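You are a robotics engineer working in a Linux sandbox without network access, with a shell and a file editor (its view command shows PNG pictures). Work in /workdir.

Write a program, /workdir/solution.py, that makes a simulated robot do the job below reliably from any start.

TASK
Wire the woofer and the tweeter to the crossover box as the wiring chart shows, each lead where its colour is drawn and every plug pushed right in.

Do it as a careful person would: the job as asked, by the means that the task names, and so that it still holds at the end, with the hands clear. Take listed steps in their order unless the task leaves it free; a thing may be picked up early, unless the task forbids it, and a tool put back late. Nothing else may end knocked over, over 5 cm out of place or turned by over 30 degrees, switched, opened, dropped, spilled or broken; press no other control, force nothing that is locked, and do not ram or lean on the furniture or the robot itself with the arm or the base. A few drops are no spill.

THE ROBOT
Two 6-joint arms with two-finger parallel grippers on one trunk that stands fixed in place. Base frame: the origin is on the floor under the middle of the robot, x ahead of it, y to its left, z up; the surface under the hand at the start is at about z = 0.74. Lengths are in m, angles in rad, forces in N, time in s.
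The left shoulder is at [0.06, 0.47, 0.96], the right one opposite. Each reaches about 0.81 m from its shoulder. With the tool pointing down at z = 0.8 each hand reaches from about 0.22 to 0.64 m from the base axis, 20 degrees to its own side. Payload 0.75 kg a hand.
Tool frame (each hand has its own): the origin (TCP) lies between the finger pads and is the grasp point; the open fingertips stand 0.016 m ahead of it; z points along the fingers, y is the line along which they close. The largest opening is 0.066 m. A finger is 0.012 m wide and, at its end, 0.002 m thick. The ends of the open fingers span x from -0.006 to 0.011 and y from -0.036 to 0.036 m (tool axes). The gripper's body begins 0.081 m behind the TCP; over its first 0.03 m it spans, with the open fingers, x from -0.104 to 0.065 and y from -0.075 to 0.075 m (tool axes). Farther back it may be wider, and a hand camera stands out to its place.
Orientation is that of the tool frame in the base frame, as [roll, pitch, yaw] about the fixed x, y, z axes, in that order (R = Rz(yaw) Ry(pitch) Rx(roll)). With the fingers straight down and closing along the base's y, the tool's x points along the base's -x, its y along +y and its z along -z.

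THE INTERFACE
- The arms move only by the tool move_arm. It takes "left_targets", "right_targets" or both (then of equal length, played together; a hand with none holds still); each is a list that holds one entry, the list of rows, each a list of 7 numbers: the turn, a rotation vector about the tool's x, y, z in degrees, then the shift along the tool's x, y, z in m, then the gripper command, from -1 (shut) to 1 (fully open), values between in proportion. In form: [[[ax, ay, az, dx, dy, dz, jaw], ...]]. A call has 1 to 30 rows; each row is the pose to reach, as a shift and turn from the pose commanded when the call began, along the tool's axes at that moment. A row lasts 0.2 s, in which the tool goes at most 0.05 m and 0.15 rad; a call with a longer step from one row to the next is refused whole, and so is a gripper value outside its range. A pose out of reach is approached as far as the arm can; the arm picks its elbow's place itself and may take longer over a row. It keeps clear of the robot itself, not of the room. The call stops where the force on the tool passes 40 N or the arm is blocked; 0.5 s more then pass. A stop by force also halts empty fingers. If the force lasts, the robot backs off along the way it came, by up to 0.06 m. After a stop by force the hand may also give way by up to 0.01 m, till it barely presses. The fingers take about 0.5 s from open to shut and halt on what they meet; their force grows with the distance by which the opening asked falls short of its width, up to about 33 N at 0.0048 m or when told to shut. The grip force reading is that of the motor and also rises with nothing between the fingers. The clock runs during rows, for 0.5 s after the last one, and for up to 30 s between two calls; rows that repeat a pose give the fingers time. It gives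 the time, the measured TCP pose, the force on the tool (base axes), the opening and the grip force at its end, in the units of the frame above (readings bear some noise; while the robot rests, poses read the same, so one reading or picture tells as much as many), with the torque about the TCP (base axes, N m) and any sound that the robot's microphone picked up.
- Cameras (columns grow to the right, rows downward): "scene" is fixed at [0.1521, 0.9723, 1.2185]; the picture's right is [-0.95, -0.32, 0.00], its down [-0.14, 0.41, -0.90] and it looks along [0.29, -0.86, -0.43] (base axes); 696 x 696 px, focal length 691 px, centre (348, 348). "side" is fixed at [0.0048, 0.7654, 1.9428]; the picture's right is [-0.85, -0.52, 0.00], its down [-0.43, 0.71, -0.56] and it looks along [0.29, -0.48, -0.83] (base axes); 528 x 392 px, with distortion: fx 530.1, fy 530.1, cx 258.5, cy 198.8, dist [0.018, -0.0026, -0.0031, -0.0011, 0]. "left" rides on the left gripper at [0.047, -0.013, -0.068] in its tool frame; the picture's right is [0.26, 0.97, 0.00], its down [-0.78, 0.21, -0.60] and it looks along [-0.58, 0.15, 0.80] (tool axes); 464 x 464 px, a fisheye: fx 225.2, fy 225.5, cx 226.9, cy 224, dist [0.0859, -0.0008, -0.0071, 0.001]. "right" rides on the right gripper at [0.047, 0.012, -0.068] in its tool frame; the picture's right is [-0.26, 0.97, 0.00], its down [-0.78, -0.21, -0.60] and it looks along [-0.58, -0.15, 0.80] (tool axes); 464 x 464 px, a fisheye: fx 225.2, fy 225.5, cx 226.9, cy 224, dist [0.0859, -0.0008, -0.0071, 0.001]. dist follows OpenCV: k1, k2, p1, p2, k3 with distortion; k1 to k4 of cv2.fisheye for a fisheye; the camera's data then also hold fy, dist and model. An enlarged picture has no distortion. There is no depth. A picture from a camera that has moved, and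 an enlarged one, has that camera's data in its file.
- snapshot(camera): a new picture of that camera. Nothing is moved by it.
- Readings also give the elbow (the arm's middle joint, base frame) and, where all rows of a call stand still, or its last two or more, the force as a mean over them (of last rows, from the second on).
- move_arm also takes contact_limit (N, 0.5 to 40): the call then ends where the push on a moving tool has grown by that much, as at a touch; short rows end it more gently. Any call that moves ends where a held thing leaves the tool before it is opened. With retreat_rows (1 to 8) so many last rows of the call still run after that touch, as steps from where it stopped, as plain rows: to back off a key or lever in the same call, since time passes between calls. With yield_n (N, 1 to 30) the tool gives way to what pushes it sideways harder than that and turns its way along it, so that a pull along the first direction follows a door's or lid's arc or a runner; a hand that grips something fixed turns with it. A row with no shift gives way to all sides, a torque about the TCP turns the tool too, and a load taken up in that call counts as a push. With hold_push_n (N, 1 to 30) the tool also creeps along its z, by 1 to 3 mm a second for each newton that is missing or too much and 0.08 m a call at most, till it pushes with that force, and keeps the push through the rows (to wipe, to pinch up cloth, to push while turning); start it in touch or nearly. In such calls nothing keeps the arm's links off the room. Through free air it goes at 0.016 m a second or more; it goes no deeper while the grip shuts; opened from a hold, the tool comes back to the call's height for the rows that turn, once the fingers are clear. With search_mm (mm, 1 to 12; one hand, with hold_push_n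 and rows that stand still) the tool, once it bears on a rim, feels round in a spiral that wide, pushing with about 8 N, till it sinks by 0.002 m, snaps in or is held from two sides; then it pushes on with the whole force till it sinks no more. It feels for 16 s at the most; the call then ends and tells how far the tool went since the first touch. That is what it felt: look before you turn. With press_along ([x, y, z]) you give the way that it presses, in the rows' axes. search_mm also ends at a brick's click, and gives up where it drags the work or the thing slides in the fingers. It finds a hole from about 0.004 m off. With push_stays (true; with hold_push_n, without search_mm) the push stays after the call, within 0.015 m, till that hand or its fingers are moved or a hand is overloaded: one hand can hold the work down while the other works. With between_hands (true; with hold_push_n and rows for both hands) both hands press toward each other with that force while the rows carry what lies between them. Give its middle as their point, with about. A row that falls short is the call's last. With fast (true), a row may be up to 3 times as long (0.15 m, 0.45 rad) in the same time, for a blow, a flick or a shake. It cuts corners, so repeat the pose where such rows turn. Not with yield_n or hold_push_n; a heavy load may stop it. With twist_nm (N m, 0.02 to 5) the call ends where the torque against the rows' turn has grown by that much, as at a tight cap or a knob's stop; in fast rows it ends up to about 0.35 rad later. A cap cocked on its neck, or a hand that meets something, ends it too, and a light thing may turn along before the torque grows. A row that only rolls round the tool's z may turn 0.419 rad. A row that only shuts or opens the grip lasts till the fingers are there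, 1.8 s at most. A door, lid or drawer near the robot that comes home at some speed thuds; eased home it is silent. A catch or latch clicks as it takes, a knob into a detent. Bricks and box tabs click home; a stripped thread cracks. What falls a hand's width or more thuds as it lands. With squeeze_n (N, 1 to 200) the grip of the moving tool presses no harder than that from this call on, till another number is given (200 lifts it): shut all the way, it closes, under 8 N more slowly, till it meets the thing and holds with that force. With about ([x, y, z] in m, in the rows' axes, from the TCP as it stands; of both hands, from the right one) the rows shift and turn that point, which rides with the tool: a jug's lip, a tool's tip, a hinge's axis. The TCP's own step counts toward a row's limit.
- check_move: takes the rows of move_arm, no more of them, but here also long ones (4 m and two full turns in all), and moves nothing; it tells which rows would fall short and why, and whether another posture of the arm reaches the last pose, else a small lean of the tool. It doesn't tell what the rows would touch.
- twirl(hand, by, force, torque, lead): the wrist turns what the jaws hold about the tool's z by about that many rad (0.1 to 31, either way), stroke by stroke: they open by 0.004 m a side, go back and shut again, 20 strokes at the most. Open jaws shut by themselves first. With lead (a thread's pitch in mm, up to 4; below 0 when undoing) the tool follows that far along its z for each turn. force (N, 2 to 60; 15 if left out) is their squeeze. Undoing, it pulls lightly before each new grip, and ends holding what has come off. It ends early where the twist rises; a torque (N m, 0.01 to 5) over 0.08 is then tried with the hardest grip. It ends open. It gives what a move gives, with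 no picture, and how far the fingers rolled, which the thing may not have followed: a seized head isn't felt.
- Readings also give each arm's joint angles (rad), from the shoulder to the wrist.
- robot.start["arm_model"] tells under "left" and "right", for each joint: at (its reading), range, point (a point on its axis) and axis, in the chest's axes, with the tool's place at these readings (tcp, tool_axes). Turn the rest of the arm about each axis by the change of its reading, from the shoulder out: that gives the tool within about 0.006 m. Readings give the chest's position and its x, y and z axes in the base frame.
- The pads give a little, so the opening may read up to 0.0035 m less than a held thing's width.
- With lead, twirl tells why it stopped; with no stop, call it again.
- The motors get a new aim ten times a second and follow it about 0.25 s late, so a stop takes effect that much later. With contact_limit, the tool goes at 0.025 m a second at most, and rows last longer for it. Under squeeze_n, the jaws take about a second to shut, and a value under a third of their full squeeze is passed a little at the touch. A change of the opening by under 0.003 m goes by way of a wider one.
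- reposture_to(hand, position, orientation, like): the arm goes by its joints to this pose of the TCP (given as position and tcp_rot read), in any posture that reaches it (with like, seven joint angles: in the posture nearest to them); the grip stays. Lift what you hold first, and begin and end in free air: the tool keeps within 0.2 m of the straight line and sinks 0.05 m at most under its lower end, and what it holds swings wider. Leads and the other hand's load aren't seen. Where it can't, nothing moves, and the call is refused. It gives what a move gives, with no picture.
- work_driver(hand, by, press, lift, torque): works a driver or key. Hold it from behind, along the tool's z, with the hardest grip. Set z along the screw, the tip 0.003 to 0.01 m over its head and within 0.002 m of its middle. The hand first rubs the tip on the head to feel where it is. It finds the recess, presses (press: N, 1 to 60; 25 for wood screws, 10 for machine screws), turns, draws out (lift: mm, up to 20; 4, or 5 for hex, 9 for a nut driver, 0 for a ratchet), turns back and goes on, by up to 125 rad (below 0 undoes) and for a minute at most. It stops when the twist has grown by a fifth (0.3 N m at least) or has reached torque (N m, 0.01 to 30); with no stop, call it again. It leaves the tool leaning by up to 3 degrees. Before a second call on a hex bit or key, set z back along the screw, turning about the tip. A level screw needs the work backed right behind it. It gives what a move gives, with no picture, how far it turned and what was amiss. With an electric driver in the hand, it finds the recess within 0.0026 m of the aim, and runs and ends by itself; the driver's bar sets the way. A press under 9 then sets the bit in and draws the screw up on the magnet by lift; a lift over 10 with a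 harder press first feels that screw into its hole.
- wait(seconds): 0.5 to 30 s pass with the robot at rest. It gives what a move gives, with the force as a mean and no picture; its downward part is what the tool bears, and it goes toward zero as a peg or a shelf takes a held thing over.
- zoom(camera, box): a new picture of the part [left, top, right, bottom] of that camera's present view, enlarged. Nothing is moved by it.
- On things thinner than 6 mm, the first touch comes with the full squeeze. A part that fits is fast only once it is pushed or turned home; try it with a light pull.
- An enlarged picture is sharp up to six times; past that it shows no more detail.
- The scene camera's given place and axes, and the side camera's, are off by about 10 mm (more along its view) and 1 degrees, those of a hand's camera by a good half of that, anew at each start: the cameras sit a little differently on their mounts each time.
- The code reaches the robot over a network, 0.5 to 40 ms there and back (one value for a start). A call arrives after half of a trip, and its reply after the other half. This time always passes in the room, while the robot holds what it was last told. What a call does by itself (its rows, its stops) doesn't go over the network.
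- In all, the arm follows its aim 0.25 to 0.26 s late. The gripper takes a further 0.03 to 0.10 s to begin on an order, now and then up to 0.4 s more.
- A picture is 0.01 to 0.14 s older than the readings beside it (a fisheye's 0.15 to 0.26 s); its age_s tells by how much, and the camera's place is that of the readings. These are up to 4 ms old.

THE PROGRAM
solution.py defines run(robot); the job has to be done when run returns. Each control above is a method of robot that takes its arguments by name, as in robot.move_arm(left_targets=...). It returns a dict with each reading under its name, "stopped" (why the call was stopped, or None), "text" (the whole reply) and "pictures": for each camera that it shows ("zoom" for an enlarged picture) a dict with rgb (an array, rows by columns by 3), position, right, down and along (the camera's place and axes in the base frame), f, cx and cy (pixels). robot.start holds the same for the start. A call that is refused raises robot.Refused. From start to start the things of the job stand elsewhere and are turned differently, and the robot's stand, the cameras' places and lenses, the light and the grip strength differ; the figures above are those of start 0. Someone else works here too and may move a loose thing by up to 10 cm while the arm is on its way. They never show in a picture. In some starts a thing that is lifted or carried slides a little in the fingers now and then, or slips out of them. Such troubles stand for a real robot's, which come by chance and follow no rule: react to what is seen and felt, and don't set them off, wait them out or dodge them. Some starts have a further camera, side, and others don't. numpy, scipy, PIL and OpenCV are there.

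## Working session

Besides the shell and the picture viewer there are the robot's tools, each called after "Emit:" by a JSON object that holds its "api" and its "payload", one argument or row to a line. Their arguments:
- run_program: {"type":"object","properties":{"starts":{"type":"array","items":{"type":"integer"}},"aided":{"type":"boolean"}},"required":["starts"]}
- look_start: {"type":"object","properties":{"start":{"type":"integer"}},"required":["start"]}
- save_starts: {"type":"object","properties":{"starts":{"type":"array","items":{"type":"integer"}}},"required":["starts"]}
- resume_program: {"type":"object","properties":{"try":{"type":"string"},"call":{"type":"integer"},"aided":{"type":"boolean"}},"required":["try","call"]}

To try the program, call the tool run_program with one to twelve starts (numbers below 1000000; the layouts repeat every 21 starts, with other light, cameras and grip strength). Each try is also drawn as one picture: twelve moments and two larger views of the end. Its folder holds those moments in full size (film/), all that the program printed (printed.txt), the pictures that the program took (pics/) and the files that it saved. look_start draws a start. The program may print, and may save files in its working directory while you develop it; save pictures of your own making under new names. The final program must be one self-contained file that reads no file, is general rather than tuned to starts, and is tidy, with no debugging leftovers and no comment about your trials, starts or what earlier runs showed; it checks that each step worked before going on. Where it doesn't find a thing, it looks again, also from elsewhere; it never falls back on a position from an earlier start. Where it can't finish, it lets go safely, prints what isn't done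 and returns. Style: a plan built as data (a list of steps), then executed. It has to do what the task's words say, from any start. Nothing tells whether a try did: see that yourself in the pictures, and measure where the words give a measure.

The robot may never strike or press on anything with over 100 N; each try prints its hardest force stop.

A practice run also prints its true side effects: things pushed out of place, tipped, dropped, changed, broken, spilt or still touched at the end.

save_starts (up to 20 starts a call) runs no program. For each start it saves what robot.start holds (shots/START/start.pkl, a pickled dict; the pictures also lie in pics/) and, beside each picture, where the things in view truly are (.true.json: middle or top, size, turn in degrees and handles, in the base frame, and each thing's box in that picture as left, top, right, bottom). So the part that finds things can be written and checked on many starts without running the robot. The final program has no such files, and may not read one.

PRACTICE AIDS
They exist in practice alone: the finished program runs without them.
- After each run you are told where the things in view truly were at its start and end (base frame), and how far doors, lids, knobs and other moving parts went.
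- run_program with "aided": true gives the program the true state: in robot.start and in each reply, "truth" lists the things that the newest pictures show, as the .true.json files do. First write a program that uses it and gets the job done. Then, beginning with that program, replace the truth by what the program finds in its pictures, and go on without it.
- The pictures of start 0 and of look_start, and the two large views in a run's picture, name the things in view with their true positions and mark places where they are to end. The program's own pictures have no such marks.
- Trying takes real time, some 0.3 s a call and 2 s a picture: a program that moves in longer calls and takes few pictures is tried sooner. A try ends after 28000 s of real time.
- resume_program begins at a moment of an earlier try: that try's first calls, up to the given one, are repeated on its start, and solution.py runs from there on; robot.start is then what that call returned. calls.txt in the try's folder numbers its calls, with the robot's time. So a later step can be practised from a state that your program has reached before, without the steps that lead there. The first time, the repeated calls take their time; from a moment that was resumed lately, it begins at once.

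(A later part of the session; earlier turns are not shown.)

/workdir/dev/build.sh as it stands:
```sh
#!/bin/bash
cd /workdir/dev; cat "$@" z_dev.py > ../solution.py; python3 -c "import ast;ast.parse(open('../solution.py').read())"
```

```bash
        choices = []
        for rank, index in enumerate(sorted(set(range(8)) - done)):
            cost = 0.02 * rank + sum(hindrance(index, colour, done & frozenset(ends[colour]))
                                     for colour in COLOURS if colour != chart[index])
            for twin in set(ends[chart[index]]) - done - {index}:
                cost += 3 * max(0, apart(goals[index], lies[twin]) - 0.22)
            later, order = best(done | {index})
            choices.append((cost + later, [index] + order))
        return min(choices, default=(0, []))

    return best(frozenset())[1]
E
cat > d_job.py <<'E'


# ---------------------------------------------------------------- the job

CLEAR = TABLE + 0.125
NAMES = [box + pole for box in ("woofer", "LOW", "HIGH", "tweeter") for pole in (" +", " -")]
HALF_FRONTS = (0.08, 0.066, 0.066, 0.08)
BOX_TOP = 0.05
RIGHT_IN = 1.0 * MM
AIMS = MM * np.array([[0, 0.4], [0, 2.2], [0, -1.4], [2, 0.4], [-2, 0.4], [0, 4], [0, -3.2]])


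class Job:
    def __init__(self, robot):
        self.robot = robot
        self.arms = [Arm(robot, "left"), Arm(robot, "right")]
        self.working = None
        self.pairs = []
        self.chart = None
        self.loose = {colour: [] for colour in COLOURS}
        self.missed = []
        self.gaps = {}
        self.hold = None
        self.taken_from = None

    # ------------------------------------------------------------ the bench as known

    def socket(self, index):
        return self.pairs[index // 2] @ pose((0, SOCKET_SIDE * (1 - 2 * (index % 2)), 0))

    def plugged(self, index):
        """The pose of the plug that sticks in a socket."""
        return self.socket(index) @ pose((-self.gaps[index], 0, 0)) @ SEATED

    def plugged_solids(self):
        return [apply(self.plugged(index), solid * [1.05, 1.3, 1.3]) for index in self.gaps for solid in PLUG_SOLIDS[:2]]

    def open_sockets(self, colour):
        return [index for index in range(8) if self.chart[index] == colour and index not in self.gaps]

    def on_bench(self, points):
        """Which points lie on the open table before the boxes."""
        free = (np.abs(points[:, 1]) < 0.65) & (points[:, 0] > 0.15)
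        for pair in self.pairs:
            local = apply(inv(pair), points)
            free &= (local[:, 0] < -2 * MM) | (np.abs(local[:, 1]) > 0.11)
        return free & (points[:, 0] < max(pair[0, 3] for pair in self.pairs) + 0.06)

    def room(self, tool, opening, plugs=()):
        """The least distance from a hand to the boxes and to these plugs."""
        points, gaps = hand_points(tool, opening), []
        for pair, half in zip(self.pairs, HALF_FRONTS):
            x, y, z = apply(inv(pair), points).T
            gaps.append(np.max([-x, np.abs(y) - half, z - BOX_TOP], 0).min())
        for plug in plugs:
            x, y, z = apply(inv(plug), points).T
            gaps.append(np.linalg.norm([x - np.clip(x, -0.03, FRONT), y, z], axis=0).min() - HALF_WIDTH)
        return min(gaps)

    def best_hold(self, plug, index):
        """The hold with which a plug that lies there is most easily taken and put into that socket."""
        holds, others = [], [self.plugged(other) for other in self.gaps if other != index]
        for arm in self.arms:
            for pitch in np.array([16, 21, 26, 31, 37]) * DEG:
                tool, taking = inv(plug_in_hand(pitch)), 0
                if plug is not None:
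                    taking = max(arm.strain(shifted(plug @ tool, (0, 0, lift))) for lift in (0, 0.11))
                    taking += min(3, max(0, 1 - self.room(plug @ tool, 24 * MM, others) / (4 * MM)))
                for lean in np.array([0, 10, 20]) * DEG * -arm.outward:
                    seated = self.socket(index) @ pose((5 * MM, 0, 0), (lean, 0, 0)) @ SEATED @ tool
                    putting = max(arm.strain(shifted(seated, by)) for by in ((0, 0, 0), (-0.02, 0, 0.075)))
                    holds.append(Hold(taking + putting + 1.2 * pitch ** 2 + 2 * lean ** 2, arm, inv(tool), lean))
                    if putting == 0 or taking > 4:
                        break
        return min(holds, key=lambda hold: hold.cost)

    # ------------------------------------------------------------ getting about

    def park(self, arm):
        arm.travel(hand_pose((0.32, 0.44 * arm.outward, 0.97), pitch=10 * DEG), CLEAR + 0.03, FULL_OPENING)

    def use(self, arm):
        """Makes room for this arm."""
        if self.working not in (None, arm):
            self.park(self.working)
        self.working = arm
        return arm

    def clear_hands(self):
        if self.working:
            self.park(self.working)
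        self.working = None

    def let_go(self):
        """Lays a plug that is in the hand back on the table, and lifts the open hand."""
        arm, hold, self.hold = self.working, self.hold, None
        if arm is None:
            return
        arm.grip(0 if hold else max(arm.opening, 24 * MM))
        if hold and arm.opening > 3 * MM and self.taken_from is not None:
            arm.go(arm.tool @ pose(-0.02 * hold.plug[:3, 0]), rest=0)
            arm.travel(shifted(self.taken_from, (0, 0, 0.02)), CLEAR - 0.03, rest=0)
            arm.go(shifted(self.taken_from, (0, 0, 2 * MM)), pace=0.008, rest=0)
        arm.grip(26 * MM)
        arm.go(shifted(arm.tool, (-0.006, 0, max(0.01, CLEAR - arm.tool[2, 3]))), pace=0.02)

    # ------------------------------------------------------------ looking round

    def calibrate_cameras(self):
        for arm in self.arms:
            self.park(arm)
            for turn in (25, -50, 0):
                picture = self.robot.snapshot(camera=arm.side)["pictures"][arm.side]
                mount = calibrate_mount(picture, arm.mount, arm.opening)
                if mount is not None:
                    arm.mount = mount
                    break
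                arm.go(arm.tool @ pose(turn=(0, 0, turn * DEG)))
            else:
                raise Trouble(f"the {arm.side} camera does not show its fingers")

    def find_boxes(self):
        sightings = []
        for x, places in ((0.36, (0.29, 0.07)), (0.33, (0.4, 0.17))):
            for arm in self.arms:
                for y in np.multiply(places, arm.outward):
                    self.use(arm).travel(hand_pose((x, y, 0.88), pitch=42 * DEG), CLEAR, FULL_OPENING)
                    for side in (0.075, -0.075):
                        view = arm.look(np.array([0.52, y + side, TABLE + SOCKET_HEIGHT]), 0.26)
                        sightings += [Sighting(arm, fit) for fit in find_pairs(view)]
            if len(group_sightings(sightings)) == 4:
                break
        else:
            raise Trouble("the four pairs of sockets are not all in sight")
        self.pairs = calibrate(self.arms, sightings)
        for arm in self.arms[::-1]:
            for pair in self.pairs[::-arm.outward]:
                spot = pair @ hand_pose((-0.085, 0, 0.05), pitch=22 * DEG)
                if arm.strain(spot) < 1:
                    self.use(arm).travel(spot, CLEAR)
                    sightings += [Sighting(arm, fit) for fit in find_pairs(arm.look(pair[:3, 3] - (0, 0, 0.01), 0.14))]
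        self.pairs = calibrate(self.arms, sightings)
        note("pairs", pairs=self.pairs, n=len(sightings), offsets=[a.offsets for a in self.arms])  #DEV
        if len(self.pairs) != 4 or abs(apart(*self.pairs[1:3]) - 0.128) > 0.012:
            raise Trouble("the sockets seen are not those of a crossover between two speakers")

    def read_wiring(self):
        crossover = upright((self.pairs[1] + self.pairs[2]) / 2)
        for arm in sorted(self.arms, key=lambda arm: -arm.outward * crossover[1, 3]):
            for back, yaw in ((0.14, 0), (0.2, 8), (0.2, -8)):
                spot = crossover @ hand_pose((-back, -0.02 * arm.outward, 0.14), (yaw - 5 * arm.outward) * DEG, 35 * DEG)
                self.use(arm).travel(spot, CLEAR, FULL_OPENING)
                self.chart = read_chart(arm.look(apply(crossover, (0.25, 0, 0.13)), 0.48), crossover)
                if self.chart:
                    return
        raise Trouble("the wiring chart could not be read")

    def note_plugs(self, view, colours):
        """Adds what a view shows to the loose plugs, kept as (score, pose) with the surest first."""
        view.hidden += hull_mask(view, self.plugged_solids(), 1)
        found = find_plugs(view, colours, self.on_bench)
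        note("plugs", found=[(c, s, f.pose, f.share) for c, s, f in found], fits=[(f.pose, f.points, f.good, f.seen) for _, _, f in found])  #DEV
        for colour in colours:
            fresh = [(score - 0.1 * sum(apart(fit.pose, spot) < 0.02 for spot in self.missed), lying(fit.pose))
                     for seen, score, fit in found if seen == colour]
            kept = []
            for score, plug in sorted(fresh + self.loose[colour], key=lambda entry: -entry[0]):
                if score > 0.45 and all(np.linalg.norm(apply(inv(other), plug[:3, 3]) / (3, 1, 1)) > 0.011 for _, other in kept):
                    kept.append((score, plug))
            self.loose[colour] = kept[:len(self.open_sockets(colour))]

    def find_leads(self, colours=tuple(COLOURS), near=0.5):
        """Looks the table over, beginning near that y, till the loose plugs of these colours are found."""

        def lacking(sure):
            return [c for c in colours if sum(score > sure for score, _ in self.loose[c]) < len(self.open_sockets(c))]

        self.loose.update({colour: [] for colour in colours})
        for x, pitch, places in ((0.31, 12, (0.06, 0.24, 0.42)), (0.27, 2, (0.13, 0.33, 0.53)), (0.38, 20, (0.08, 0.2, 0.36))):
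            for y in sorted(np.r_[places, np.negative(places)], key=lambda y: abs(y - near)):
                arm = self.use(self.arms[int(y < 0)])
                arm.travel(hand_pose((x, y, 0.92), pitch=pitch * DEG), CLEAR, FULL_OPENING)
                self.note_plugs(arm.look(), lacking(0.8))
                if not lacking(0.66):
                    break
            note("loose", loose=self.loose)  #DEV
            if not lacking(0.55):
                return
        if lacking(0):
            raise Trouble(f"not all {' and '.join(lacking(0))} plugs are in sight")

    def plug_for(self, index):
        """Where the plug for a socket lies: of a lead's two, the left one goes to the left socket."""
        colour = self.chart[index]
        if len(self.loose[colour]) < len(self.open_sockets(colour)):
            self.find_leads([colour], self.socket(index)[1, 3])
        return sorted((plug for _, plug in self.loose[colour]), key=lambda T: -T[1, 3])[self.open_sockets(colour).index(index)]

    def sight_pair(self, arm, index):
        """Finds the pair with this socket again, and gives the view."""
        pair = self.pairs[index // 2]
        for reach, size in ((8 * MM, 0.125), (45 * MM, 0.22), (0.11, 0.36)):
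            view = arm.look(apply(pair, (-0.008, 0, -0.008)), size)
            fingers = view.hidden
            in_hand = [apply(arm.tool @ self.hold.plug, solid) for solid in PLUG_SOLIDS] if self.hold else []
            view.hidden = fingers + hull_mask(view, self.plugged_solids() + in_hand, 2)
            steps = span(reach, 1.5 * MM if reach < 0.02 else 2.5 * MM)
            moves = grid(steps, steps, span(2 * MM * (reach < 0.02), 2 * MM), span(8 * DEG * (reach > 0.02), 4 * DEG))
            poses = [pair @ level(move[:3], move[3]) for move in moves]
            scores = np.concatenate([pair_scores(view, part) for part in np.array_split(poses, len(poses) // 2000 + 1)])
            fit = fit_pair(view, poses[np.argmax(scores)], [5 * MM, 5 * MM, 2 * MM, 0.5 * DEG, 0.5 * DEG, 2 * DEG])
            note("fit", what="pair", fits=[(fit.pose, fit.points, fit.good, fit.seen)], change=np.r_[(inv(pair) @ fit.pose)[:3, 3], turn_of(inv(pair) @ fit.pose)], share=fit.share, cov=fit.covariance, score=scores.max(), pose=fit.pose, index=index)  #DEV
            view.hidden = fingers
            if fit.good.sum() >= 45 and fit.share > 0.6:
                moved = upright(fit.pose) @ inv(upright(pair))
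                if index // 2 in (1, 2):
                    self.pairs[3 - index // 2] = moved @ self.pairs[3 - index // 2]
                self.pairs[index // 2] = fit.pose
                if apart(pair, fit.pose) < 0.02:
                    return view
                raise Trouble(f"the box with the socket {NAMES[index]} has moved")
        raise Trouble(f"the socket {NAMES[index]} is not in sight")

    def measure_gap(self, view, index):
        """Notes how much of the pin still shows at a socket, or that no plug is in it."""
        colour, shifts = self.chart[index], grid(np.arange(-14, 1) * MM, [0], [0])
        fit = track_plug(view, colour, self.socket(index) @ SEATED, shifts, grid(span(30 * DEG, 10 * DEG), [0], [0]),
                         [10 * MM, 0.4 * MM, 0.4 * MM, 20 * DEG, 1.5 * DEG, 1.5 * DEG], pin=False)
        note("fit", what="gap", fits=[(fit.pose, fit.points, fit.good, fit.seen)], change=fit.change, share=fit.share, index=index)  #DEV
        self.gaps.pop(index, None)
        if fit.share > 0.45:
            self.gaps[index] = max(0, -fit.change[0])

    def inspect(self, *indices):
        """Looks at sockets of one pair from above."""
        hold = self.best_hold(None, indices[0])
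        spot = self.socket(indices[0]) @ pose(turn=(hold.lean, 0, 0)) @ SEATED @ inv(hold.plug)
        aside = np.mean([self.socket(index)[:3, 3] for index in indices], 0) - self.socket(indices[0])[:3, 3]
        self.use(hold.arm).travel(shifted(spot, aside + (-0.006, 0, 0.06)), CLEAR - 0.02, FULL_OPENING)
        view = self.sight_pair(hold.arm, indices[0])
        for index in indices:
            self.measure_gap(view, index)

    # ------------------------------------------------------------ taking a plug

    def come_over(self, index):
        """Brings a hand over the plug for a socket; gives the plug's pose and the hold for it."""
        colour = self.chart[index]
        for _ in range(5):
            plug = self.plug_for(index)
            hold = self.best_hold(plug, index)
            arm = self.use(hold.arm)
            arm.travel(pose((0, 0, 0.11)) @ plug @ pose((-0.02, 0, 0)) @ inv(hold.plug), CLEAR, FULL_OPENING)
            self.loose[colour] = [(min(score, 0.6), T) for score, T in self.loose[colour] if T is not plug]
            self.note_plugs(arm.look(plug[:3, 3], 0.26), [colour])
            if all(apart(T, plug) > 0.03 for _, T in self.loose[colour]):
                self.missed.append(plug)
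            elif len(self.loose[colour]) == len(self.open_sockets(colour)) and apart(self.plug_for(index), plug) < 0.03:
                hold = self.best_hold(self.plug_for(index), index)
                if hold.arm is arm:
                    return self.plug_for(index), hold
        raise Trouble(f"the {colour} plug could not be made out")

    def follow_plug(self, arm, colour, plug, reach):
        """The pose of a plug on the table, from close by."""
        view = arm.look(plug[:3, 3], 0.075 + 2 * reach)
        fit = track_plug(view, colour, plug, grid(span(reach, MM), span(reach, MM), [0]),
                         grid([0], [0], span(9 * DEG, 3 * DEG)), [reach, reach, 1.2 * MM, 2 * DEG, 1.5 * DEG, 6 * DEG])
        note("fit", what="follow", fits=[(fit.pose, fit.points, fit.good, fit.seen)], share=fit.share, change=fit.change, pose=fit.pose, colour=colour)  #DEV
        if fit.share < 0.5:
            self.missed.append(plug)
            raise Trouble(f"the {colour} plug is not where it lay")
        return fit.pose

    def take(self, index):
        colour = self.chart[index]
        plug, hold = self.come_over(index)
        note("hold", index=index, cost=hold.cost, side=hold.arm.side, plug=hold.plug, lean=hold.lean)  #DEV
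        if hold.cost > 4:
            raise Trouble(f"no hand can take the {colour} plug as it lies")
        arm, tool = hold.arm, inv(hold.plug)
        arm.travel(shifted(plug @ tool, (0, 0, 0.024)), CLEAR - 0.04, 24 * MM)
        plug = self.follow_plug(arm, colour, plug, 8 * MM)
        for _ in range(3):
            arm.go(shifted(lying(plug) @ tool, (0, 0, 0.012 * (arm.tool[2, 3] > TABLE + 0.03))), lying(plug) @ tool, pace=0.007)
            plug = self.follow_plug(arm, colour, plug, 4 * MM)
            off = np.abs((inv(lying(plug)) @ arm.tool @ hold.plug)[:3, 3])
            if np.all(off < MM * np.array([2.5, 2.5, 1.8])):
                break
        self.hold, self.taken_from = hold._replace(plug=inv(arm.tool) @ plug), arm.tool
        arm.grip(0)
        arm.go(shifted(arm.tool, (0, 0, 0.05)), pace=0.015)
        self.check_hold(colour)

    def check_hold(self, colour):
        """Sees that the plug is in the hand, and how it sits there."""
        arm, plug = self.hold.arm, self.hold.plug
        if not 9 * MM < arm.opening < 13.5 * MM:
            raise Trouble(f"the fingers are {arm.opening / MM:.0f} mm apart, which is not the width of a plug")
        guess = arm.tool @ hand_inverse(plug)
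        view = arm.look(apply(guess, (3 * MM, 0, 0)), 0.07)
        fit = fit_plug(view, colour, guess, [1.5 * MM, 0.3 * MM, 0.7 * MM, 2 * DEG, 1.5 * DEG, 0.7 * DEG])
        if fit.share < 0.75 or abs(fit.change[4]) > 2.5 * DEG:
            fit = track_plug(view, colour, guess, grid(span(8 * MM, MM), [0], span(3 * MM, MM)),
                             grid([0], span(25 * DEG, 5 * DEG), [0]), [4 * MM, 0.3 * MM, 1.5 * MM, 2 * DEG, 8 * DEG, 0.7 * DEG])
        note("fit", what="hold", fits=[(fit.pose, fit.points, fit.good, fit.seen)], held=inv(arm.tool) @ fit.pose, share=fit.share, cov=fit.covariance, change=fit.change, pose=fit.pose, colour=colour)  #DEV
        if fit.share < 0.5:
            raise Trouble(f"the {colour} plug does not show between the fingers as it should")
        self.hold = self.hold._replace(plug=inv(arm.tool) @ fit.pose)

    # ------------------------------------------------------------ plugging in

    def tool_for(self, index, tip):
        """The tool's pose that has the pin along the socket's axis, with its tip there in the socket's frame."""
        return self.socket(index) @ pose(tip - TIP, (self.hold.lean, 0, 0)) @ inv(self.hold.plug)

    def tip(self, index):
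        return apply(inv(self.socket(index)) @ self.hold.arm.tool @ self.hold.plug, TIP)

    def run_up(self, index, depths, aim):
        """Steps along the axis through free air; gives the force that the joints' friction shows meanwhile."""
        arm, forces = self.hold.arm, []
        for depth in depths:
            arm.go(self.tool_for(index, np.r_[depth, aim]), pace=0.006, gain=0.7)
            note("step", what="run", tip=self.tip(index), force=arm.force)  #DEV
            forces.append(arm.force)
        return np.mean(forces[-3:], 0)

    def push(self, index, aim, drag, farthest):
        """Pushes the plug in step by step, giving way sideways once the pin is in; False if it meets the rim."""
        arm, sag, owed = self.hold.arm, self.hold.arm.sag, 0
        tip, load = self.tip(index), np.zeros(3)
        try:
            for _ in range(30):
                across = aim if tip[0] < 4 * MM else tip[1:] + np.clip(load[1:] * (0.4, 0.15), -1.2, 1.2) * MM
                arm.go(self.tool_for(index, np.r_[tip[0] + 2.5 * MM, across]), pace=0.006, gain=0.8)
                gained, tip = self.tip(index)[0] - tip[0], self.tip(index)
                load = self.socket(index)[:3, :3].T @ (arm.force - drag)
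                owed += 2.5 * MM - gained
                note("step", what="push", tip=tip, force=load, owed=owed)  #DEV
                if tip[0] < 7 * MM and owed > 5.5 * MM:
                    return False
                if tip[0] > farthest or load[0] < -23 or (tip[0] > PIN - 1.5 * MM and gained < 0.6 * MM and load[0] < -11):
                    break
            return True
        finally:
            arm.relax(sag)

    def put_in(self, index):
        arm, colour = self.hold.arm, self.chart[index]
        for aim in AIMS:
            if aim is AIMS[0] or not aim.any() or abs(self.tip(index)[2]) > 0.02:
                arm.travel(self.tool_for(index, np.array([-0.035, 0, 0.075])), CLEAR, rest=0)
            arm.go(self.tool_for(index, np.array([-0.022, 0, 0.075])), self.tool_for(index, np.array([0.002, 0, 0.075])))
            self.sight_pair(arm, index)
            arm.go(*(self.tool_for(index, np.array(tip)) for tip in ((-0.024, 0, 0.065), (-0.03, *aim), (-0.02, *aim))), pace=0.02)
            self.check_hold(colour)
            if self.room(self.tool_for(index, np.array([PIN, 0, 0])), 12 * MM) < 1.5 * MM:
                raise Trouble(f"the {colour} plug has slid too far in the fingers")
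            drag = self.run_up(index, MM * np.array([-14, -9, -5, -2]), aim)
            if self.push(index, aim, drag, PIN + 4 * MM):
                return self.leave(index)
            arm.go(self.tool_for(index, np.r_[-0.02, self.tip(index)[1:]]), pace=0.008, rest=0)
        raise Trouble(f"the {colour} plug does not find the socket {NAMES[index]}")

    def leave(self, index):
        """Lets go of a plug in its socket, and looks how far it is in."""
        arm, colour = self.hold.arm, self.chart[index]
        if self.taken_from is not None:
            self.loose[colour] = sorted(self.loose[colour], key=lambda entry: apart(entry[1], self.taken_from))[1:]
        self.hold, self.gaps[index] = None, 0
        arm.grip(24 * MM)
        arm.go(shifted(arm.tool, (-0.004, 0, 0.025)), pace=0.015, rest=0)
        arm.go(shifted(arm.tool, (-0.002, 0, 0.035)), opening=FULL_OPENING, rest=3)
        self.measure_gap(self.sight_pair(arm, index), index)

    def press_home(self, index):
        """Takes hold of a plug that sticks in its socket, and pushes it right in."""
        self.hold, self.taken_from = self.best_hold(None, index), None
        arm, depth = self.use(self.hold.arm), PIN - self.gaps[index]
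        arm.travel(self.tool_for(index, np.array([depth - 0.012, 0, 0.03])), CLEAR - 0.02, 26 * MM, rest=0)
        arm.go(self.tool_for(index, np.array([depth - 0.012, 0, 0])), pace=0.01, rest=0)
        drag = self.run_up(index, depth + MM * np.array([-7, -3, 0]), (0, 0))
        self.hold = self.hold._replace(plug=self.hold.plug @ pose((depth - self.tip(index)[0], 0, 0)))
        arm.grip(0)
        self.push(index, (0, 0), drag, PIN + 12 * MM)
        self.leave(index)

    # ------------------------------------------------------------ the steps

    def is_home(self, index):
        return self.gaps.get(index, 1) < RIGHT_IN

    def connect(self, index):
        """Sees to it that the plug which the chart shows at a socket is right in."""
        if index not in self.gaps:
            self.take(index)
            self.put_in(index)
        for _ in range(2):
            if index in self.gaps and not self.is_home(index):
                self.press_home(index)
        if not self.is_home(index):
            raise Trouble(f"the {self.chart[index]} plug is not right in the socket {NAMES[index]}")

    def wiring_steps(self):
        lies = [self.plug_for(index) for index in range(8)]
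        goals = [self.socket(index) @ SEATED for index in range(8)]
        return [Step(f"the {self.chart[index]} plug in {NAMES[index]}", self.connect, (index,))
                for index in wiring_order(self.chart, lies, goals)]


def hand_inverse(plug):
    """A plug's pose in the tool frame once the shut fingers have set it straight."""
    return pose(plug[:3, 3] * [1, 0, 1]) @ inv(hand_pose((0, 0, 0), pitch=np.arctan2(plug[2, 0], -plug[0, 0])))


Step = namedtuple("Step", "name action arguments", defaults=[()])


def execute(job, plan, tries):
    """Runs the steps, each up to so many times; gives those that did not work."""
    failed = []
    for step in plan:
        for _ in range(tries):
            try:
                note("step", what="begin", name=step.name)  #DEV
                step.action(*step.arguments)
                break
            except (Trouble, job.robot.Refused) as trouble:
                print(f"{step.name}: {trouble}")
                note("trouble", text=f"{step.name}: {trouble}")  #DEV
                try:
                    job.let_go()
                except (Trouble, job.robot.Refused) as trouble:
                    print(f"letting go: {trouble}")
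        else:
            failed.append(step)
    return failed


def run(robot):
    job = Job(robot)
    survey = [Step("the hand cameras", job.calibrate_cameras), Step("the boxes", job.find_boxes),
              Step("the chart", job.read_wiring), Step("the leads", job.find_leads)]
    if not any(execute(job, [step], 2) for step in survey):
        wiring = job.wiring_steps()
        checks = [Step(f"a look at {NAMES[index][:-2]}", job.inspect, (index, index + 1)) for index in (6, 4, 2, 0)]
        for _ in range(2):
            execute(job, wiring, 3)
            execute(job, checks, 2)
            if all(map(job.is_home, range(8))):
                break
    execute(job, [Step("the hands clear", job.clear_hands)], 2)
    undone = [NAMES[index] for index in range(8) if not job.is_home(index)]
    print("Not done: the plugs for " + ", ".join(undone) if undone else "All eight plugs are right in.")
E
python3 - <<'E'
s=open('/workdir/dev/d_job.py').read()
s=s.replace('''        for aim in AIMS:
            if aim is AIMS[0] or not aim.any() or abs(self.tip(index)[2]) > 0.02:
                arm.travel(self.tool_for(index, np.array([-0.035, 0, 0.075])), CLEAR, rest=0)
''','''        arm.travel(self.tool_for(index, np.array([-0.035, 0, 0.075])), CLEAR, rest=0)
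        for aim in AIMS:
''')
open('/workdir/dev/d_job.py','w').write(s)
s=open('/workdir/dev/z_dev.py').read()
s=s.replace('''        what["reply"] = {k''','''        what["truth"] = what["reply"].get("truth")
        what["reply"] = {k''')
s=s.replace('''    note("start", start={k: v for k, v in robot.start.items() if k != "pictures"})''','''    note("start", start={k: v for k, v in robot.start.items() if k != "pictures"}, lens={s: {k: v for k, v in robot.start["pictures"][s].items() if k != "rgb"} for s in ("left", "right")})''')
s=s.replace('''    pickle.dump(LOG''','''    try:
        for cam in ("scene",):
            p = robot.snapshot(camera=cam)
            note("end", truth=p.get("truth"))
    except Exception:
        pass
    pickle.dump(LOG''')
open('/workdir/dev/z_dev.py','w').write(s)
E
cat > t16.py <<'E'
"""reach and order on the layouts"""
from lay import *
from types import SimpleNamespace as S
import time
g=ns('a_vision.py','b_arm.py','c_bench.py','d_job.py'); globals().update(g)
for k in range(21):
    try: pairs,loose,leads,box,T=layout(k)
    except KeyError: continue
    job=Job(S(start=pickle.load(open(f'/workdir/shots/{k}/start.pkl','rb'))))
    job.pairs=pairs; job.chart=('red','black','red','black','yellow','blue','blue','yellow')
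    job.loose={c:[(1,p@pose((-.015,0,0))) for p in v] for c,v in loose.items()}
    if any(len(v)!=2 for v in loose.values()): print(k,'incomplete'); continue
    t=time.time(); order=[s.arguments[0] for s in job.wiring_steps()]; t1=time.time()-t
    lies=[job.plug_for(i) for i in range(8)]; out=''; t=time.time()
    for i in order:
        h=job.best_hold(lies[i],i); job.gaps[i]=0
        out+=f" {i}:{h.arm.side[0]}{np.arctan2(h.plug[2,0],-h.plug[0,0])/DEG:.0f}/{abs(h.lean)/DEG:.0f}({h.cost:.1f})"
    print(k,out,f'{t1:.1f} {(time.time()-t)/8:.2f}')
E
python3 t16.py
```

```text
0  0:l16/0(0.4) 1:l16/0(0.1) 3:l16/0(0.1) 2:l31/0(0.4) 4:l16/0(0.1) 6:r16/0(0.1) 7:r31/0(0.6) 5:r26/20(0.6) 0.3 0.14
1  0:l16/0(0.1) 2:l16/0(0.1) 1:l16/0(0.1) 3:l16/10(0.2) 4:r16/0(0.1) 5:r16/0(0.5) 6:r16/0(0.7) 7:r16/0(0.1) 0.2 0.15
2  0:l16/0(0.2) 3:l16/0(0.1) 1:l16/0(0.2) 2:l16/0(0.2) 4:l16/10(0.2) 6:r21/10(0.2) 7:r37/0(1.7) 5:l37/10(1.1) 0.2 0.12
3  0:l16/0(0.1) 2:l21/10(0.2) 3:r16/10(0.2) 1:l16/0(0.1) 4:r16/0(0.1) 5:r16/0(0.1) 6:r16/0(0.3) 7:r16/0(0.1) 0.2 0.20
4  0:l16/0(0.1) 3:l16/10(0.2) 1:l16/0(0.1) 2:l16/0(0.1) 4:r21/10(0.2) 6:r16/0(0.3) 5:r16/0(0.1) 7:r16/0(0.1) 0.2 0.22
5  0:l16/0(0.8) 1:l16/0(0.1) 3:l16/0(0.1) 2:l16/0(0.4) 4:r16/0(0.1) 5:r16/0(0.6) 6:r16/0(0.5) 7:r16/0(0.1) 0.2 0.21
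6  0:l16/0(0.2) 1:l16/0(0.1) 2:l16/0(0.1) 3:l16/0(0.1) 4:l21/10(0.2) 6:r16/10(0.2) 5:r31/20(1.9) 7:r21/0(0.3) 0.3 0.15
7  0:l16/0(0.5) 1:l16/0(0.2) 3:l16/0(0.1) 2:l16/0(0.7) 4:l16/10(0.2) 5:r16/20(0.4) 7:r16/0(0.3) 6:r16/0(0.1) 0.2 0.14
8  0:l16/0(1.0) 3:l16/0(0.1) 1:l16/0(0.2) 2:l16/0(1.6) 4:l16/0(0.1) 6:r16/0(0.1) 5:l26/0(0.4) 7:r16/0(0.1) 0.2 0.17
9  0:l16/0(0.1) 2:l26/20(0.6) 3:r26/20(0.6) 1:l16/0(0.4) 4:r16/10(0.2) 6:r16/0(0.1) 7:r16/0(0.1) 5:r37/0(0.7) 0.3 0.16
11  0:l16/0(0.2) 1:l16/0(0.1) 2:l16/0(0.3) 3:l16/10(0.2) 4:r21/10(0.3) 6:r16/0(0.5) 7:r16/0(0.1) 5:r16/0(0.4) 0.3 0.22
12  0:l16/0(0.8) 1:l16/0(0.1) 3:l16/10(0.2) 2:l16/0(0.5) 4:r16/0(0.1) 6:r16/0(0.1) 7:r16/0(0.1) 5:r16/0(0.1) 0.2 0.18
13  0:l16/0(0.2) 1:l16/0(0.1) 2:l16/0(0.1) 3:l16/10(0.2) 6:r16/0(0.1) 4:r21/10(0.2) 7:r16/0(0.1) 5:r16/0(0.1) 0.2 0.18
14  1:l16/0(0.1) 0:l16/0(0.6) 3:l16/10(0.2) 2:l16/0(0.6) 6:r16/0(0.1) 7:r16/0(0.1) 5:r31/20(1.0) 4:l26/10(0.4) 0.4 0.17
15  0:l16/0(0.1) 1:l16/0(0.1) 2:l16/10(0.2) 3:r21/10(0.2) 4:r16/0(0.1) 6:r16/0(0.6) 5:r16/0(0.6) 7:r16/0(0.1) 0.2 0.21
16  0:l16/0(0.1) 3:r21/10(0.2) 2:l21/10(0.2) 1:l16/0(0.1) 4:r16/0(0.1) 6:r16/0(0.6) 5:r16/0(0.7) 7:r16/0(0.1) 0.3 0.17
17  0:l16/0(0.1) 3:l16/10(0.2) 2:l16/0(0.1) 1:l16/0(0.1) 4:r21/20(0.4) 6:r16/0(0.1) 5:r16/10(0.2) 7:r16/0(0.1) 0.2 0.20
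18  0:l16/0(0.4) 1:l16/0(0.1) 2:l16/0(0.1) 3:l16/0(0.1) 4:l21/10(0.2) 6:r16/0(0.1) 5:r16/20(0.4) 7:r16/0(0.2) 0.2 0.14
19  0:l16/0(0.2) 3:l16/10(0.2) 2:l16/0(0.1) 1:l16/0(0.1) 4:r16/0(0.1) 6:r16/0(0.1) 5:r16/0(0.1) 7:r16/0(0.1) 0.2 0.15
20  0:l16/0(0.1) 1:l16/0(0.1) 3:l16/10(0.2) 2:l16/0(0.1) 4:r16/0(0.1) 6:r16/0(0.2) 7:r16/0(0.1) 5:r16/0(0.1) 0.2 0.18
```

```bash
cd /workdir/dev; ./build.sh a_vision.py b_arm.py c_bench.py d_job.py; python3 -m pyflakes ../solution.py 2>/dev/null | head
```

```text
(no output)
```

Emit:
{"api": "run_program", "payload": {
  "starts": [0,1,6,13],
  "aided": true
}}

```text
start 0: the program ran to its end; ended at 1307 s after 873 calls; force stops 1, the hardest at 44 N; side effects: none; picture: runs/014_start0/film.png
truly, at the start (base frame, m): red test lead middle [0.345, 0.389, 0.743]; red plug middle [0.413, 0.482, 0.746], turned -56.0 degrees; red plug middle [0.457, 0.415, 0.746], turned -56.0 degrees; black test lead middle [0.321, 0.172, 0.743]; black plug middle [0.385, 0.268, 0.746], turned -54.0 degrees; black plug middle [0.432, 0.203, 0.746], turned -54.0 degrees; yellow test lead middle [0.337, 0.053, 0.743]; yellow plug middle [0.441, 0.102, 0.746], turned -85.0 degrees; yellow plug middle [0.447, 0.022, 0.746], turned -85.0 degrees; blue test lead middle [0.26, -0.128, 0.742]; blue plug middle [0.357, -0.067, 0.746], turned -78.0 degrees; blue plug middle [0.374, -0.145, 0.746], turned -78.0 degrees; tweeter test box middle [0.597, -0.121, 0.784], turned -89.0 degrees; woofer test box middle [0.595, 0.369, 0.784], turned -86.0 degrees; crossover box middle [0.573, 0.136, 0.782], turned -90.0 degrees
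truly, at the end (base frame, m): red test lead middle [0.433, 0.286, 0.767]; red plug middle [0.508, 0.389, 0.78], turned -86.0 degrees; red plug middle [0.492, 0.221, 0.78], turned -86.0 degrees; black test lead middle [0.403, 0.252, 0.759]; black plug middle [0.511, 0.337, 0.78], turned -86.0 degrees; black plug middle [0.496, 0.169, 0.78], turned -86.0 degrees; yellow test lead middle [0.419, -0.028, 0.762]; yellow plug middle [0.502, 0.093, 0.78], turned -86.0 degrees; yellow plug middle [0.514, -0.147, 0.78], turned -89.0 degrees; blue test lead middle [0.406, -0.033, 0.759]; blue plug middle [0.505, 0.041, 0.78], turned -86.0 degrees; blue plug middle [0.513, -0.095, 0.78], turned -89.0 degrees; thumb nut middle [0.36, -0.435, 0.747], turned -90.0 degrees; thumb nut middle [0.39, -0.51, 0.747], turned -90.0 degrees; grey coil middle [0.44, -0.425, 0.749], turned -65.0 degrees; thumb nut middle [0.46, -0.51, 0.747], turned -90.0 degrees
the black plug in woofer -: the black plug is not right in the socket woofer -
letting go: 1.0060606060606059 is not a number from -1 to 1
the black plug in woofer -: the black plug is not right in the socket woofer -
the black plug in woofer -: the black plug is not right in the socket woofer -
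letting go: 1.0060606060606059 is not a number from -1 to 1
the black plug in LOW -: the black plug is not right in the socket LOW -
letting go: 1.0060606060606059 is not a number from -1 to 1
the black plug in LOW -: the black plug is not right in the socket LOW -
letting go: 1.0060606060606059 is not a number from -1 to 1
the black plug in LOW -: the black plug could not be made out
letting go: 1.0060606060606059 is not a number from -1 to 1
a look at tweeter: the right arm stopped in row 15 (right hand): the force on the tool passed its limit at 44 N (the readings are from after the stop); the commanded pose is now the measured one
the black plug in woofer -: the black plug is not right in the socket woofer -
the black plug in woofer -: the black plug is not right in the socket woofer -
the black plug in woofer -: the black plug is not where it lay
All eight plugs are right in.

start 1: the program ran to its end; ended at 902 s after 694 calls; force stops 4, the hardest at 48 N; side effects: none; picture: runs/014_start1/film.png
truly, at the start (base frame, m): red test lead middle [0.306, 0.187, 0.743]; red plug middle [0.399, 0.24, 0.746], turned -81.0 degrees; red plug middle [0.427, 0.166, 0.746], turned -85.0 degrees; black test lead middle [0.311, 0.172, 0.744]; black plug middle [0.423, 0.202, 0.746], turned -98.0 degrees; black plug middle [0.413, 0.121, 0.746], turned -95.0 degrees; yellow test lead middle [0.301, -0.121, 0.743]; yellow plug middle [0.391, -0.049, 0.746], turned -72.0 degrees; yellow plug middle [0.416, -0.125, 0.746], turned -72.0 degrees; blue test lead middle [0.283, -0.309, 0.743]; blue plug middle [0.364, -0.227, 0.746], turned -65.0 degrees; blue plug middle [0.397, -0.3, 0.746], turned -65.0 degrees; woofer test box middle [0.548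, 0.227, 0.784], turned -92.0 degrees; crossover box middle [0.546, -0.009, 0.782], turned -89.0 degrees; tweeter test box middle [0.532, -0.274, 0.784], turned -94.0 degrees
truly, at the end (base frame, m): red test lead middle [0.367, 0.153, 0.767]; red plug middle [0.465, 0.252, 0.78], turned -90.0 degrees; red plug middle [0.46, 0.078, 0.78], turned -89.0 degrees; black test lead middle [0.367, 0.13, 0.762]; black plug middle [0.465, 0.2, 0.78], turned -90.0 degrees; black plug middle [0.461, 0.026, 0.78], turned -89.0 degrees; yellow test lead middle [0.368, -0.169, 0.76]; yellow plug middle [0.463, -0.05, 0.78], turned -89.0 degrees; yellow plug middle [0.448, -0.297, 0.78], turned -93.0 degrees; blue test lead middle [0.356, -0.168, 0.756]; blue plug middle [0.464, -0.102, 0.78], turned -89.0 degrees; blue plug middle [0.451, -0.245, 0.78], turned -93.0 degrees; thumb nut middle [0.31, -0.585, 0.747], turned -90.0 degrees; grey coil middle [0.39, -0.575, 0.749], turned -65.0 degrees; new diaphragm middle [0.335, 0.605, 0.748], turned -98.0 degrees; cream coil middle [0.485, -0.555, 0.753], turned -105.0 degrees
the black plug in woofer -: the black plug is not right in the socket woofer -
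letting go: 1.003030303030303 is not a number from -1 to 1
the black plug in woofer -: the black plug is not right in the socket woofer -
the black plug in woofer -: the black plug is not right in the socket woofer -
the black plug in LOW -: the left arm stopped in row 4 (left hand): the arm was blocked; the commanded pose is now the measured one
letting go: the left arm stopped in row 5 (left hand): the force on the tool passed its limit at 43 N (the readings are from after the stop); the commanded pose is now the measured one
the black plug in LOW -: the left arm stopped in row 4 (left hand): the force on the tool passed its limit at 48 N (the readings are from after the stop); the commanded pose is now the measured one
the black plug in LOW -: the left arm stopped in row 5 (left hand): the force on the tool passed its limit at 43 N (the readings are from after the stop); the commanded pose is now the measured one
the black plug in LOW -: no hand can take the black plug as it lies
the black plug in LOW -: the left arm stopped in row 5 (left hand): the force on the tool passed its limit at 44 N (the readings are from after the stop); the commanded pose is now the measured one
the black plug in LOW -: the black plug is not right in the socket LOW -
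letting go: 1.0090909090909088 is not a number from -1 to 1
Not done: the plugs for woofer -, LOW -

start 6: the program ran to its end; ended at 1098 s after 869 calls; force stops 0; side effects: none; picture: runs/014_start6/film.png
truly, at the start (base frame, m): red test lead middle [0.354, 0.295, 0.745]; red plug middle [0.432, 0.381, 0.746], turned -65.0 degrees; red plug middle [0.467, 0.309, 0.746], turned -61.0 degrees; black test lead middle [0.362, 0.241, 0.743]; black plug middle [0.477, 0.236, 0.746], turned -112.0 degrees; black plug middle [0.446, 0.162, 0.746], turned -113.0 degrees; yellow test lead middle [0.366, 0.015, 0.743]; yellow plug middle [0.475, 0.05, 0.746], turned -93.0 degrees; yellow plug middle [0.472, -0.03, 0.746], turned -93.0 degrees; blue test lead middle [0.366, -0.144, 0.743]; blue plug middle [0.468, -0.09, 0.746], turned -82.0 degrees; blue plug middle [0.478, -0.169, 0.746], turned -82.0 degrees; woofer test box middle [0.63, 0.389, 0.784], turned -91.0 degrees; tweeter test box middle [0.644, -0.13, 0.784], turned -95.0 degrees; crossover box middle [0.65, 0.135, 0.782], turned -90.0 degrees; thumb nut middle [0.41, -0.435, 0.747], turned -90.0 degrees
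truly, at the end (base frame, m): red test lead middle [0.458, 0.317, 0.759]; red plug middle [0.545, 0.416, 0.78], turned -90.0 degrees; red plug middle [0.565, 0.225, 0.78], turned -90.0 degrees; black test lead middle [0.457, 0.265, 0.759]; black plug middle [0.544, 0.364, 0.78], turned -90.0 degrees; black plug middle [0.565, 0.173, 0.78], turned -90.0 degrees; yellow test lead middle [0.471, -0.022, 0.762]; yellow plug middle [0.565, 0.096, 0.78], turned -90.0 degrees; yellow plug middle [0.556, -0.149, 0.78], turned -95.0 degrees; blue test lead middle [0.459, -0.022, 0.761]; blue plug middle [0.564, 0.045, 0.78], turned -90.0 degrees; blue plug middle [0.56, -0.097, 0.78], turned -95.0 degrees; thumb nut middle [0.41, -0.435, 0.747], turned -90.0 degrees; thumb nut middle [0.44, -0.51, 0.747], turned -90.0 degrees; grey coil middle [0.49, -0.425, 0.749], turned -65.0 degrees; thumb nut middle [0.51, -0.51, 0.747], turned -90.0 degrees
the black plug in LOW -: the black plug is not right in the socket LOW -
the black plug in LOW -: the black plug is not right in the socket LOW -
the black plug in LOW -: the black plug is not right in the socket LOW -
the blue plug in HIGH -: the socket HIGH - is not in sight
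the black plug in woofer -: the black plug is not right in the socket woofer -
letting go: 1.0060606060606059 is not a number from -1 to 1
the black plug in LOW -: the black plug is not right in the socket LOW -
the black plug in LOW -: the black plug is not right in the socket LOW -
the black plug in LOW -: the black plug is not right in the socket LOW -
Not done: the plugs for LOW -

start 13: the program ran to its end; ended at 965 s after 749 calls; force stops 2, the hardest at 52 N; side effects: none; picture: runs/014_start13/film.png
truly, at the start (base frame, m): red test lead middle [0.283, 0.229, 0.743]; red plug middle [0.377, 0.295, 0.746], turned -75.0 degrees; red plug middle [0.397, 0.218, 0.746], turned -75.0 degrees; black test lead middle [0.324, 0.026, 0.744]; black plug middle [0.397, 0.115, 0.746], turned -58.0 degrees; black plug middle [0.431, 0.056, 0.746], turned -55.0 degrees; yellow test lead middle [0.341, -0.081, 0.744]; yellow plug middle [0.435, -0.023, 0.746], turned -82.0 degrees; yellow plug middle [0.458, -0.098, 0.746], turned -78.0 degrees; blue test lead middle [0.255, -0.135, 0.742]; blue plug middle [0.357, -0.08, 0.746], turned -78.0 degrees; blue plug middle [0.367, -0.158, 0.746], turned -82.0 degrees; woofer test box middle [0.59, 0.289, 0.784], turned -83.0 degrees; crossover box middle [0.588, 0.024, 0.782], turned -87.0 degrees; tweeter test box middle [0.575, -0.218, 0.784], turned -90.0 degrees
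truly, at the end (base frame, m): red test lead middle [0.401, 0.205, 0.759]; red plug middle [0.502, 0.303, 0.78], turned -82.0 degrees; red plug middle [0.497, 0.11, 0.78], turned -87.0 degrees; black test lead middle [0.41, 0.147, 0.762]; black plug middle [0.509, 0.251, 0.78], turned -82.0 degrees; black plug middle [0.5, 0.058, 0.78], turned -87.0 degrees; yellow test lead middle [0.404, -0.13, 0.761]; yellow plug middle [0.504, -0.018, 0.78], turned -87.0 degrees; yellow plug middle [0.489, -0.245, 0.78], turned -90.0 degrees; blue test lead middle [0.394, -0.131, 0.76]; blue plug middle [0.507, -0.07, 0.78], turned -87.0 degrees; blue plug middle [0.489, -0.193, 0.78], turned -90.0 degrees; thumb nut middle [0.36, -0.535, 0.747], turned -90.0 degrees; grey coil middle [0.44, -0.525, 0.749], turned -65.0 degrees; thumb nut middle [0.39, -0.61, 0.747], turned -90.0 degrees; thumb nut middle [0.46, -0.61, 0.747], turned -90.0 degrees
the black plug in woofer -: the black plug is not right in the socket woofer -
the black plug in woofer -: the black plug is not right in the socket woofer -
letting go: 1.0060606060606059 is not a number from -1 to 1
the black plug in woofer -: the black plug is not right in the socket woofer -
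the black plug in LOW -: the black plug is not where it lay
the black plug in LOW -: the black plug is not right in the socket LOW -
letting go: 1.0060606060606059 is not a number from -1 to 1
the black plug in LOW -: the black plug is not right in the socket LOW -
the yellow plug in HIGH +: the left arm stopped in row 1 (left hand): the force on the tool passed its limit at 52 N (the readings are from after the stop); the commanded pose is now the measured one
the yellow plug in HIGH +: the left arm stopped in row 1 (left hand): the force on the tool passed its limit at 52 N (the readings are from after the stop); the commanded pose is now the measured one
the black plug in woofer -: the black plug is not right in the socket woofer -
the black plug in woofer -: the black plug is not right in the socket woofer -
the black plug in woofer -: the black plug is not right in the socket woofer -
letting go: 1.0090909090909088 is not a number from -1 to 1
Not done: the plugs for woofer -
```

```bash
cd /workdir/dev; ls -la; wc -l *.py; cat build.sh; ls ../runs
```

```text
total 192
drwxr-xr-x 2 agent agent  4096 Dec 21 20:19 .
drwxr-xr-x 8 agent agent  4096 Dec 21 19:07 ..
-rw-r--r-- 1 agent agent 23972 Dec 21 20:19 a_vision.py
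-rw-r--r-- 1 agent agent  9196 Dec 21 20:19 b_arm.py
-rwxr-xr-x 1 agent agent   130 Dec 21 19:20 build.sh
-rw-r--r-- 1 agent agent  5537 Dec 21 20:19 c_bench.py
-rw-r--r-- 1 agent agent 24530 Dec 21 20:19 d_job.py
-rw-r--r-- 1 agent agent  2375 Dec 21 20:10 lay.py
-rw-r--r-- 1 agent agent  1676 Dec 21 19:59 mkstate.py
-rw-r--r-- 1 agent agent 14454 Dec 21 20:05 s_state.py
-rw-r--r-- 1 agent agent  1474 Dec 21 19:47 show.py
-rw-r--r-- 1 agent agent  1120 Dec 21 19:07 t1.py
-rw-r--r-- 1 agent agent  2394 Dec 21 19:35 t10.py
-rw-r--r-- 1 agent agent   843 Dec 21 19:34 t11.py
-rw-r--r-- 1 agent agent   996 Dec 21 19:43 t12.py
-rw-r--r-- 1 agent agent   503 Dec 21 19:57 t13.py
-rw-r--r-- 1 agent agent   895 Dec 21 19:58 t14.py
-rw-r--r-- 1 agent agent  1179 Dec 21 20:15 t15.py
-rw-r--r-- 1 agent agent  1003 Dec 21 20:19 t16.py
-rw-r--r-- 1 agent agent   957 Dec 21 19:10 t2.py
-rw-r--r-- 1 agent agent  1657 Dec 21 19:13 t3.py
-rw-r--r-- 1 agent agent  1146 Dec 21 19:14 t4.py
-rw-r--r-- 1 agent agent  1255 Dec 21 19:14 t5.py
-rw-r--r-- 1 agent agent  1500 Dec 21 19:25 t6.py
-rw-r--r-- 1 agent agent  1342 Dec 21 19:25 t7.py
-rw-r--r-- 1 agent agent   819 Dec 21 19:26 t8.py
-rw-r--r-- 1 agent agent  1188 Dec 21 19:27 t9.py
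-rw-r--r-- 1 agent agent  2866 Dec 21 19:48 tools.py
-rw-r--r-- 1 agent agent  1596 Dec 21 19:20 x_exp1.py
-rw-r--r-- 1 agent agent  2484 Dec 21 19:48 x_exp2.py
-rw-r--r-- 1 agent agent  1667 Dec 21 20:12 x_exp3.py
-rw-r--r-- 1 agent agent  1600 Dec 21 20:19 z_dev.py
   509 a_vision.py
   179 b_arm.py
   125 c_bench.py
   454 d_job.py
    36 lay.py
    36 mkstate.py
    15 s_state.py
    28 show.py
    20 t1.py
    36 t10.py
    14 t11.py
    17 t12.py
    10 t13.py
    19 t14.py
    22 t15.py
    18 t16.py
    15 t2.py
    28 t3.py
    24 t4.py
    26 t5.py
    23 t6.py
    27 t7.py
    15 t8.py
    20 t9.py
    49 tools.py
    31 x_exp1.py
    51 x_exp2.py
    40 x_exp3.py
    51 z_dev.py
  1938 total
#!/bin/bash
cd /workdir/dev; cat "$@" z_dev.py > ../solution.py; python3 -c "import ast;ast.parse(open('../solution.py').read())"
003_start0
004_start0
005_start0
005_start5
005_start9
006_start1
006_start16
006_start8
007_start0
008_start0
009_start0
010_start0
011_start0
012_start0
013_start0
014_start0
014_start1
014_start13
014_start6
```

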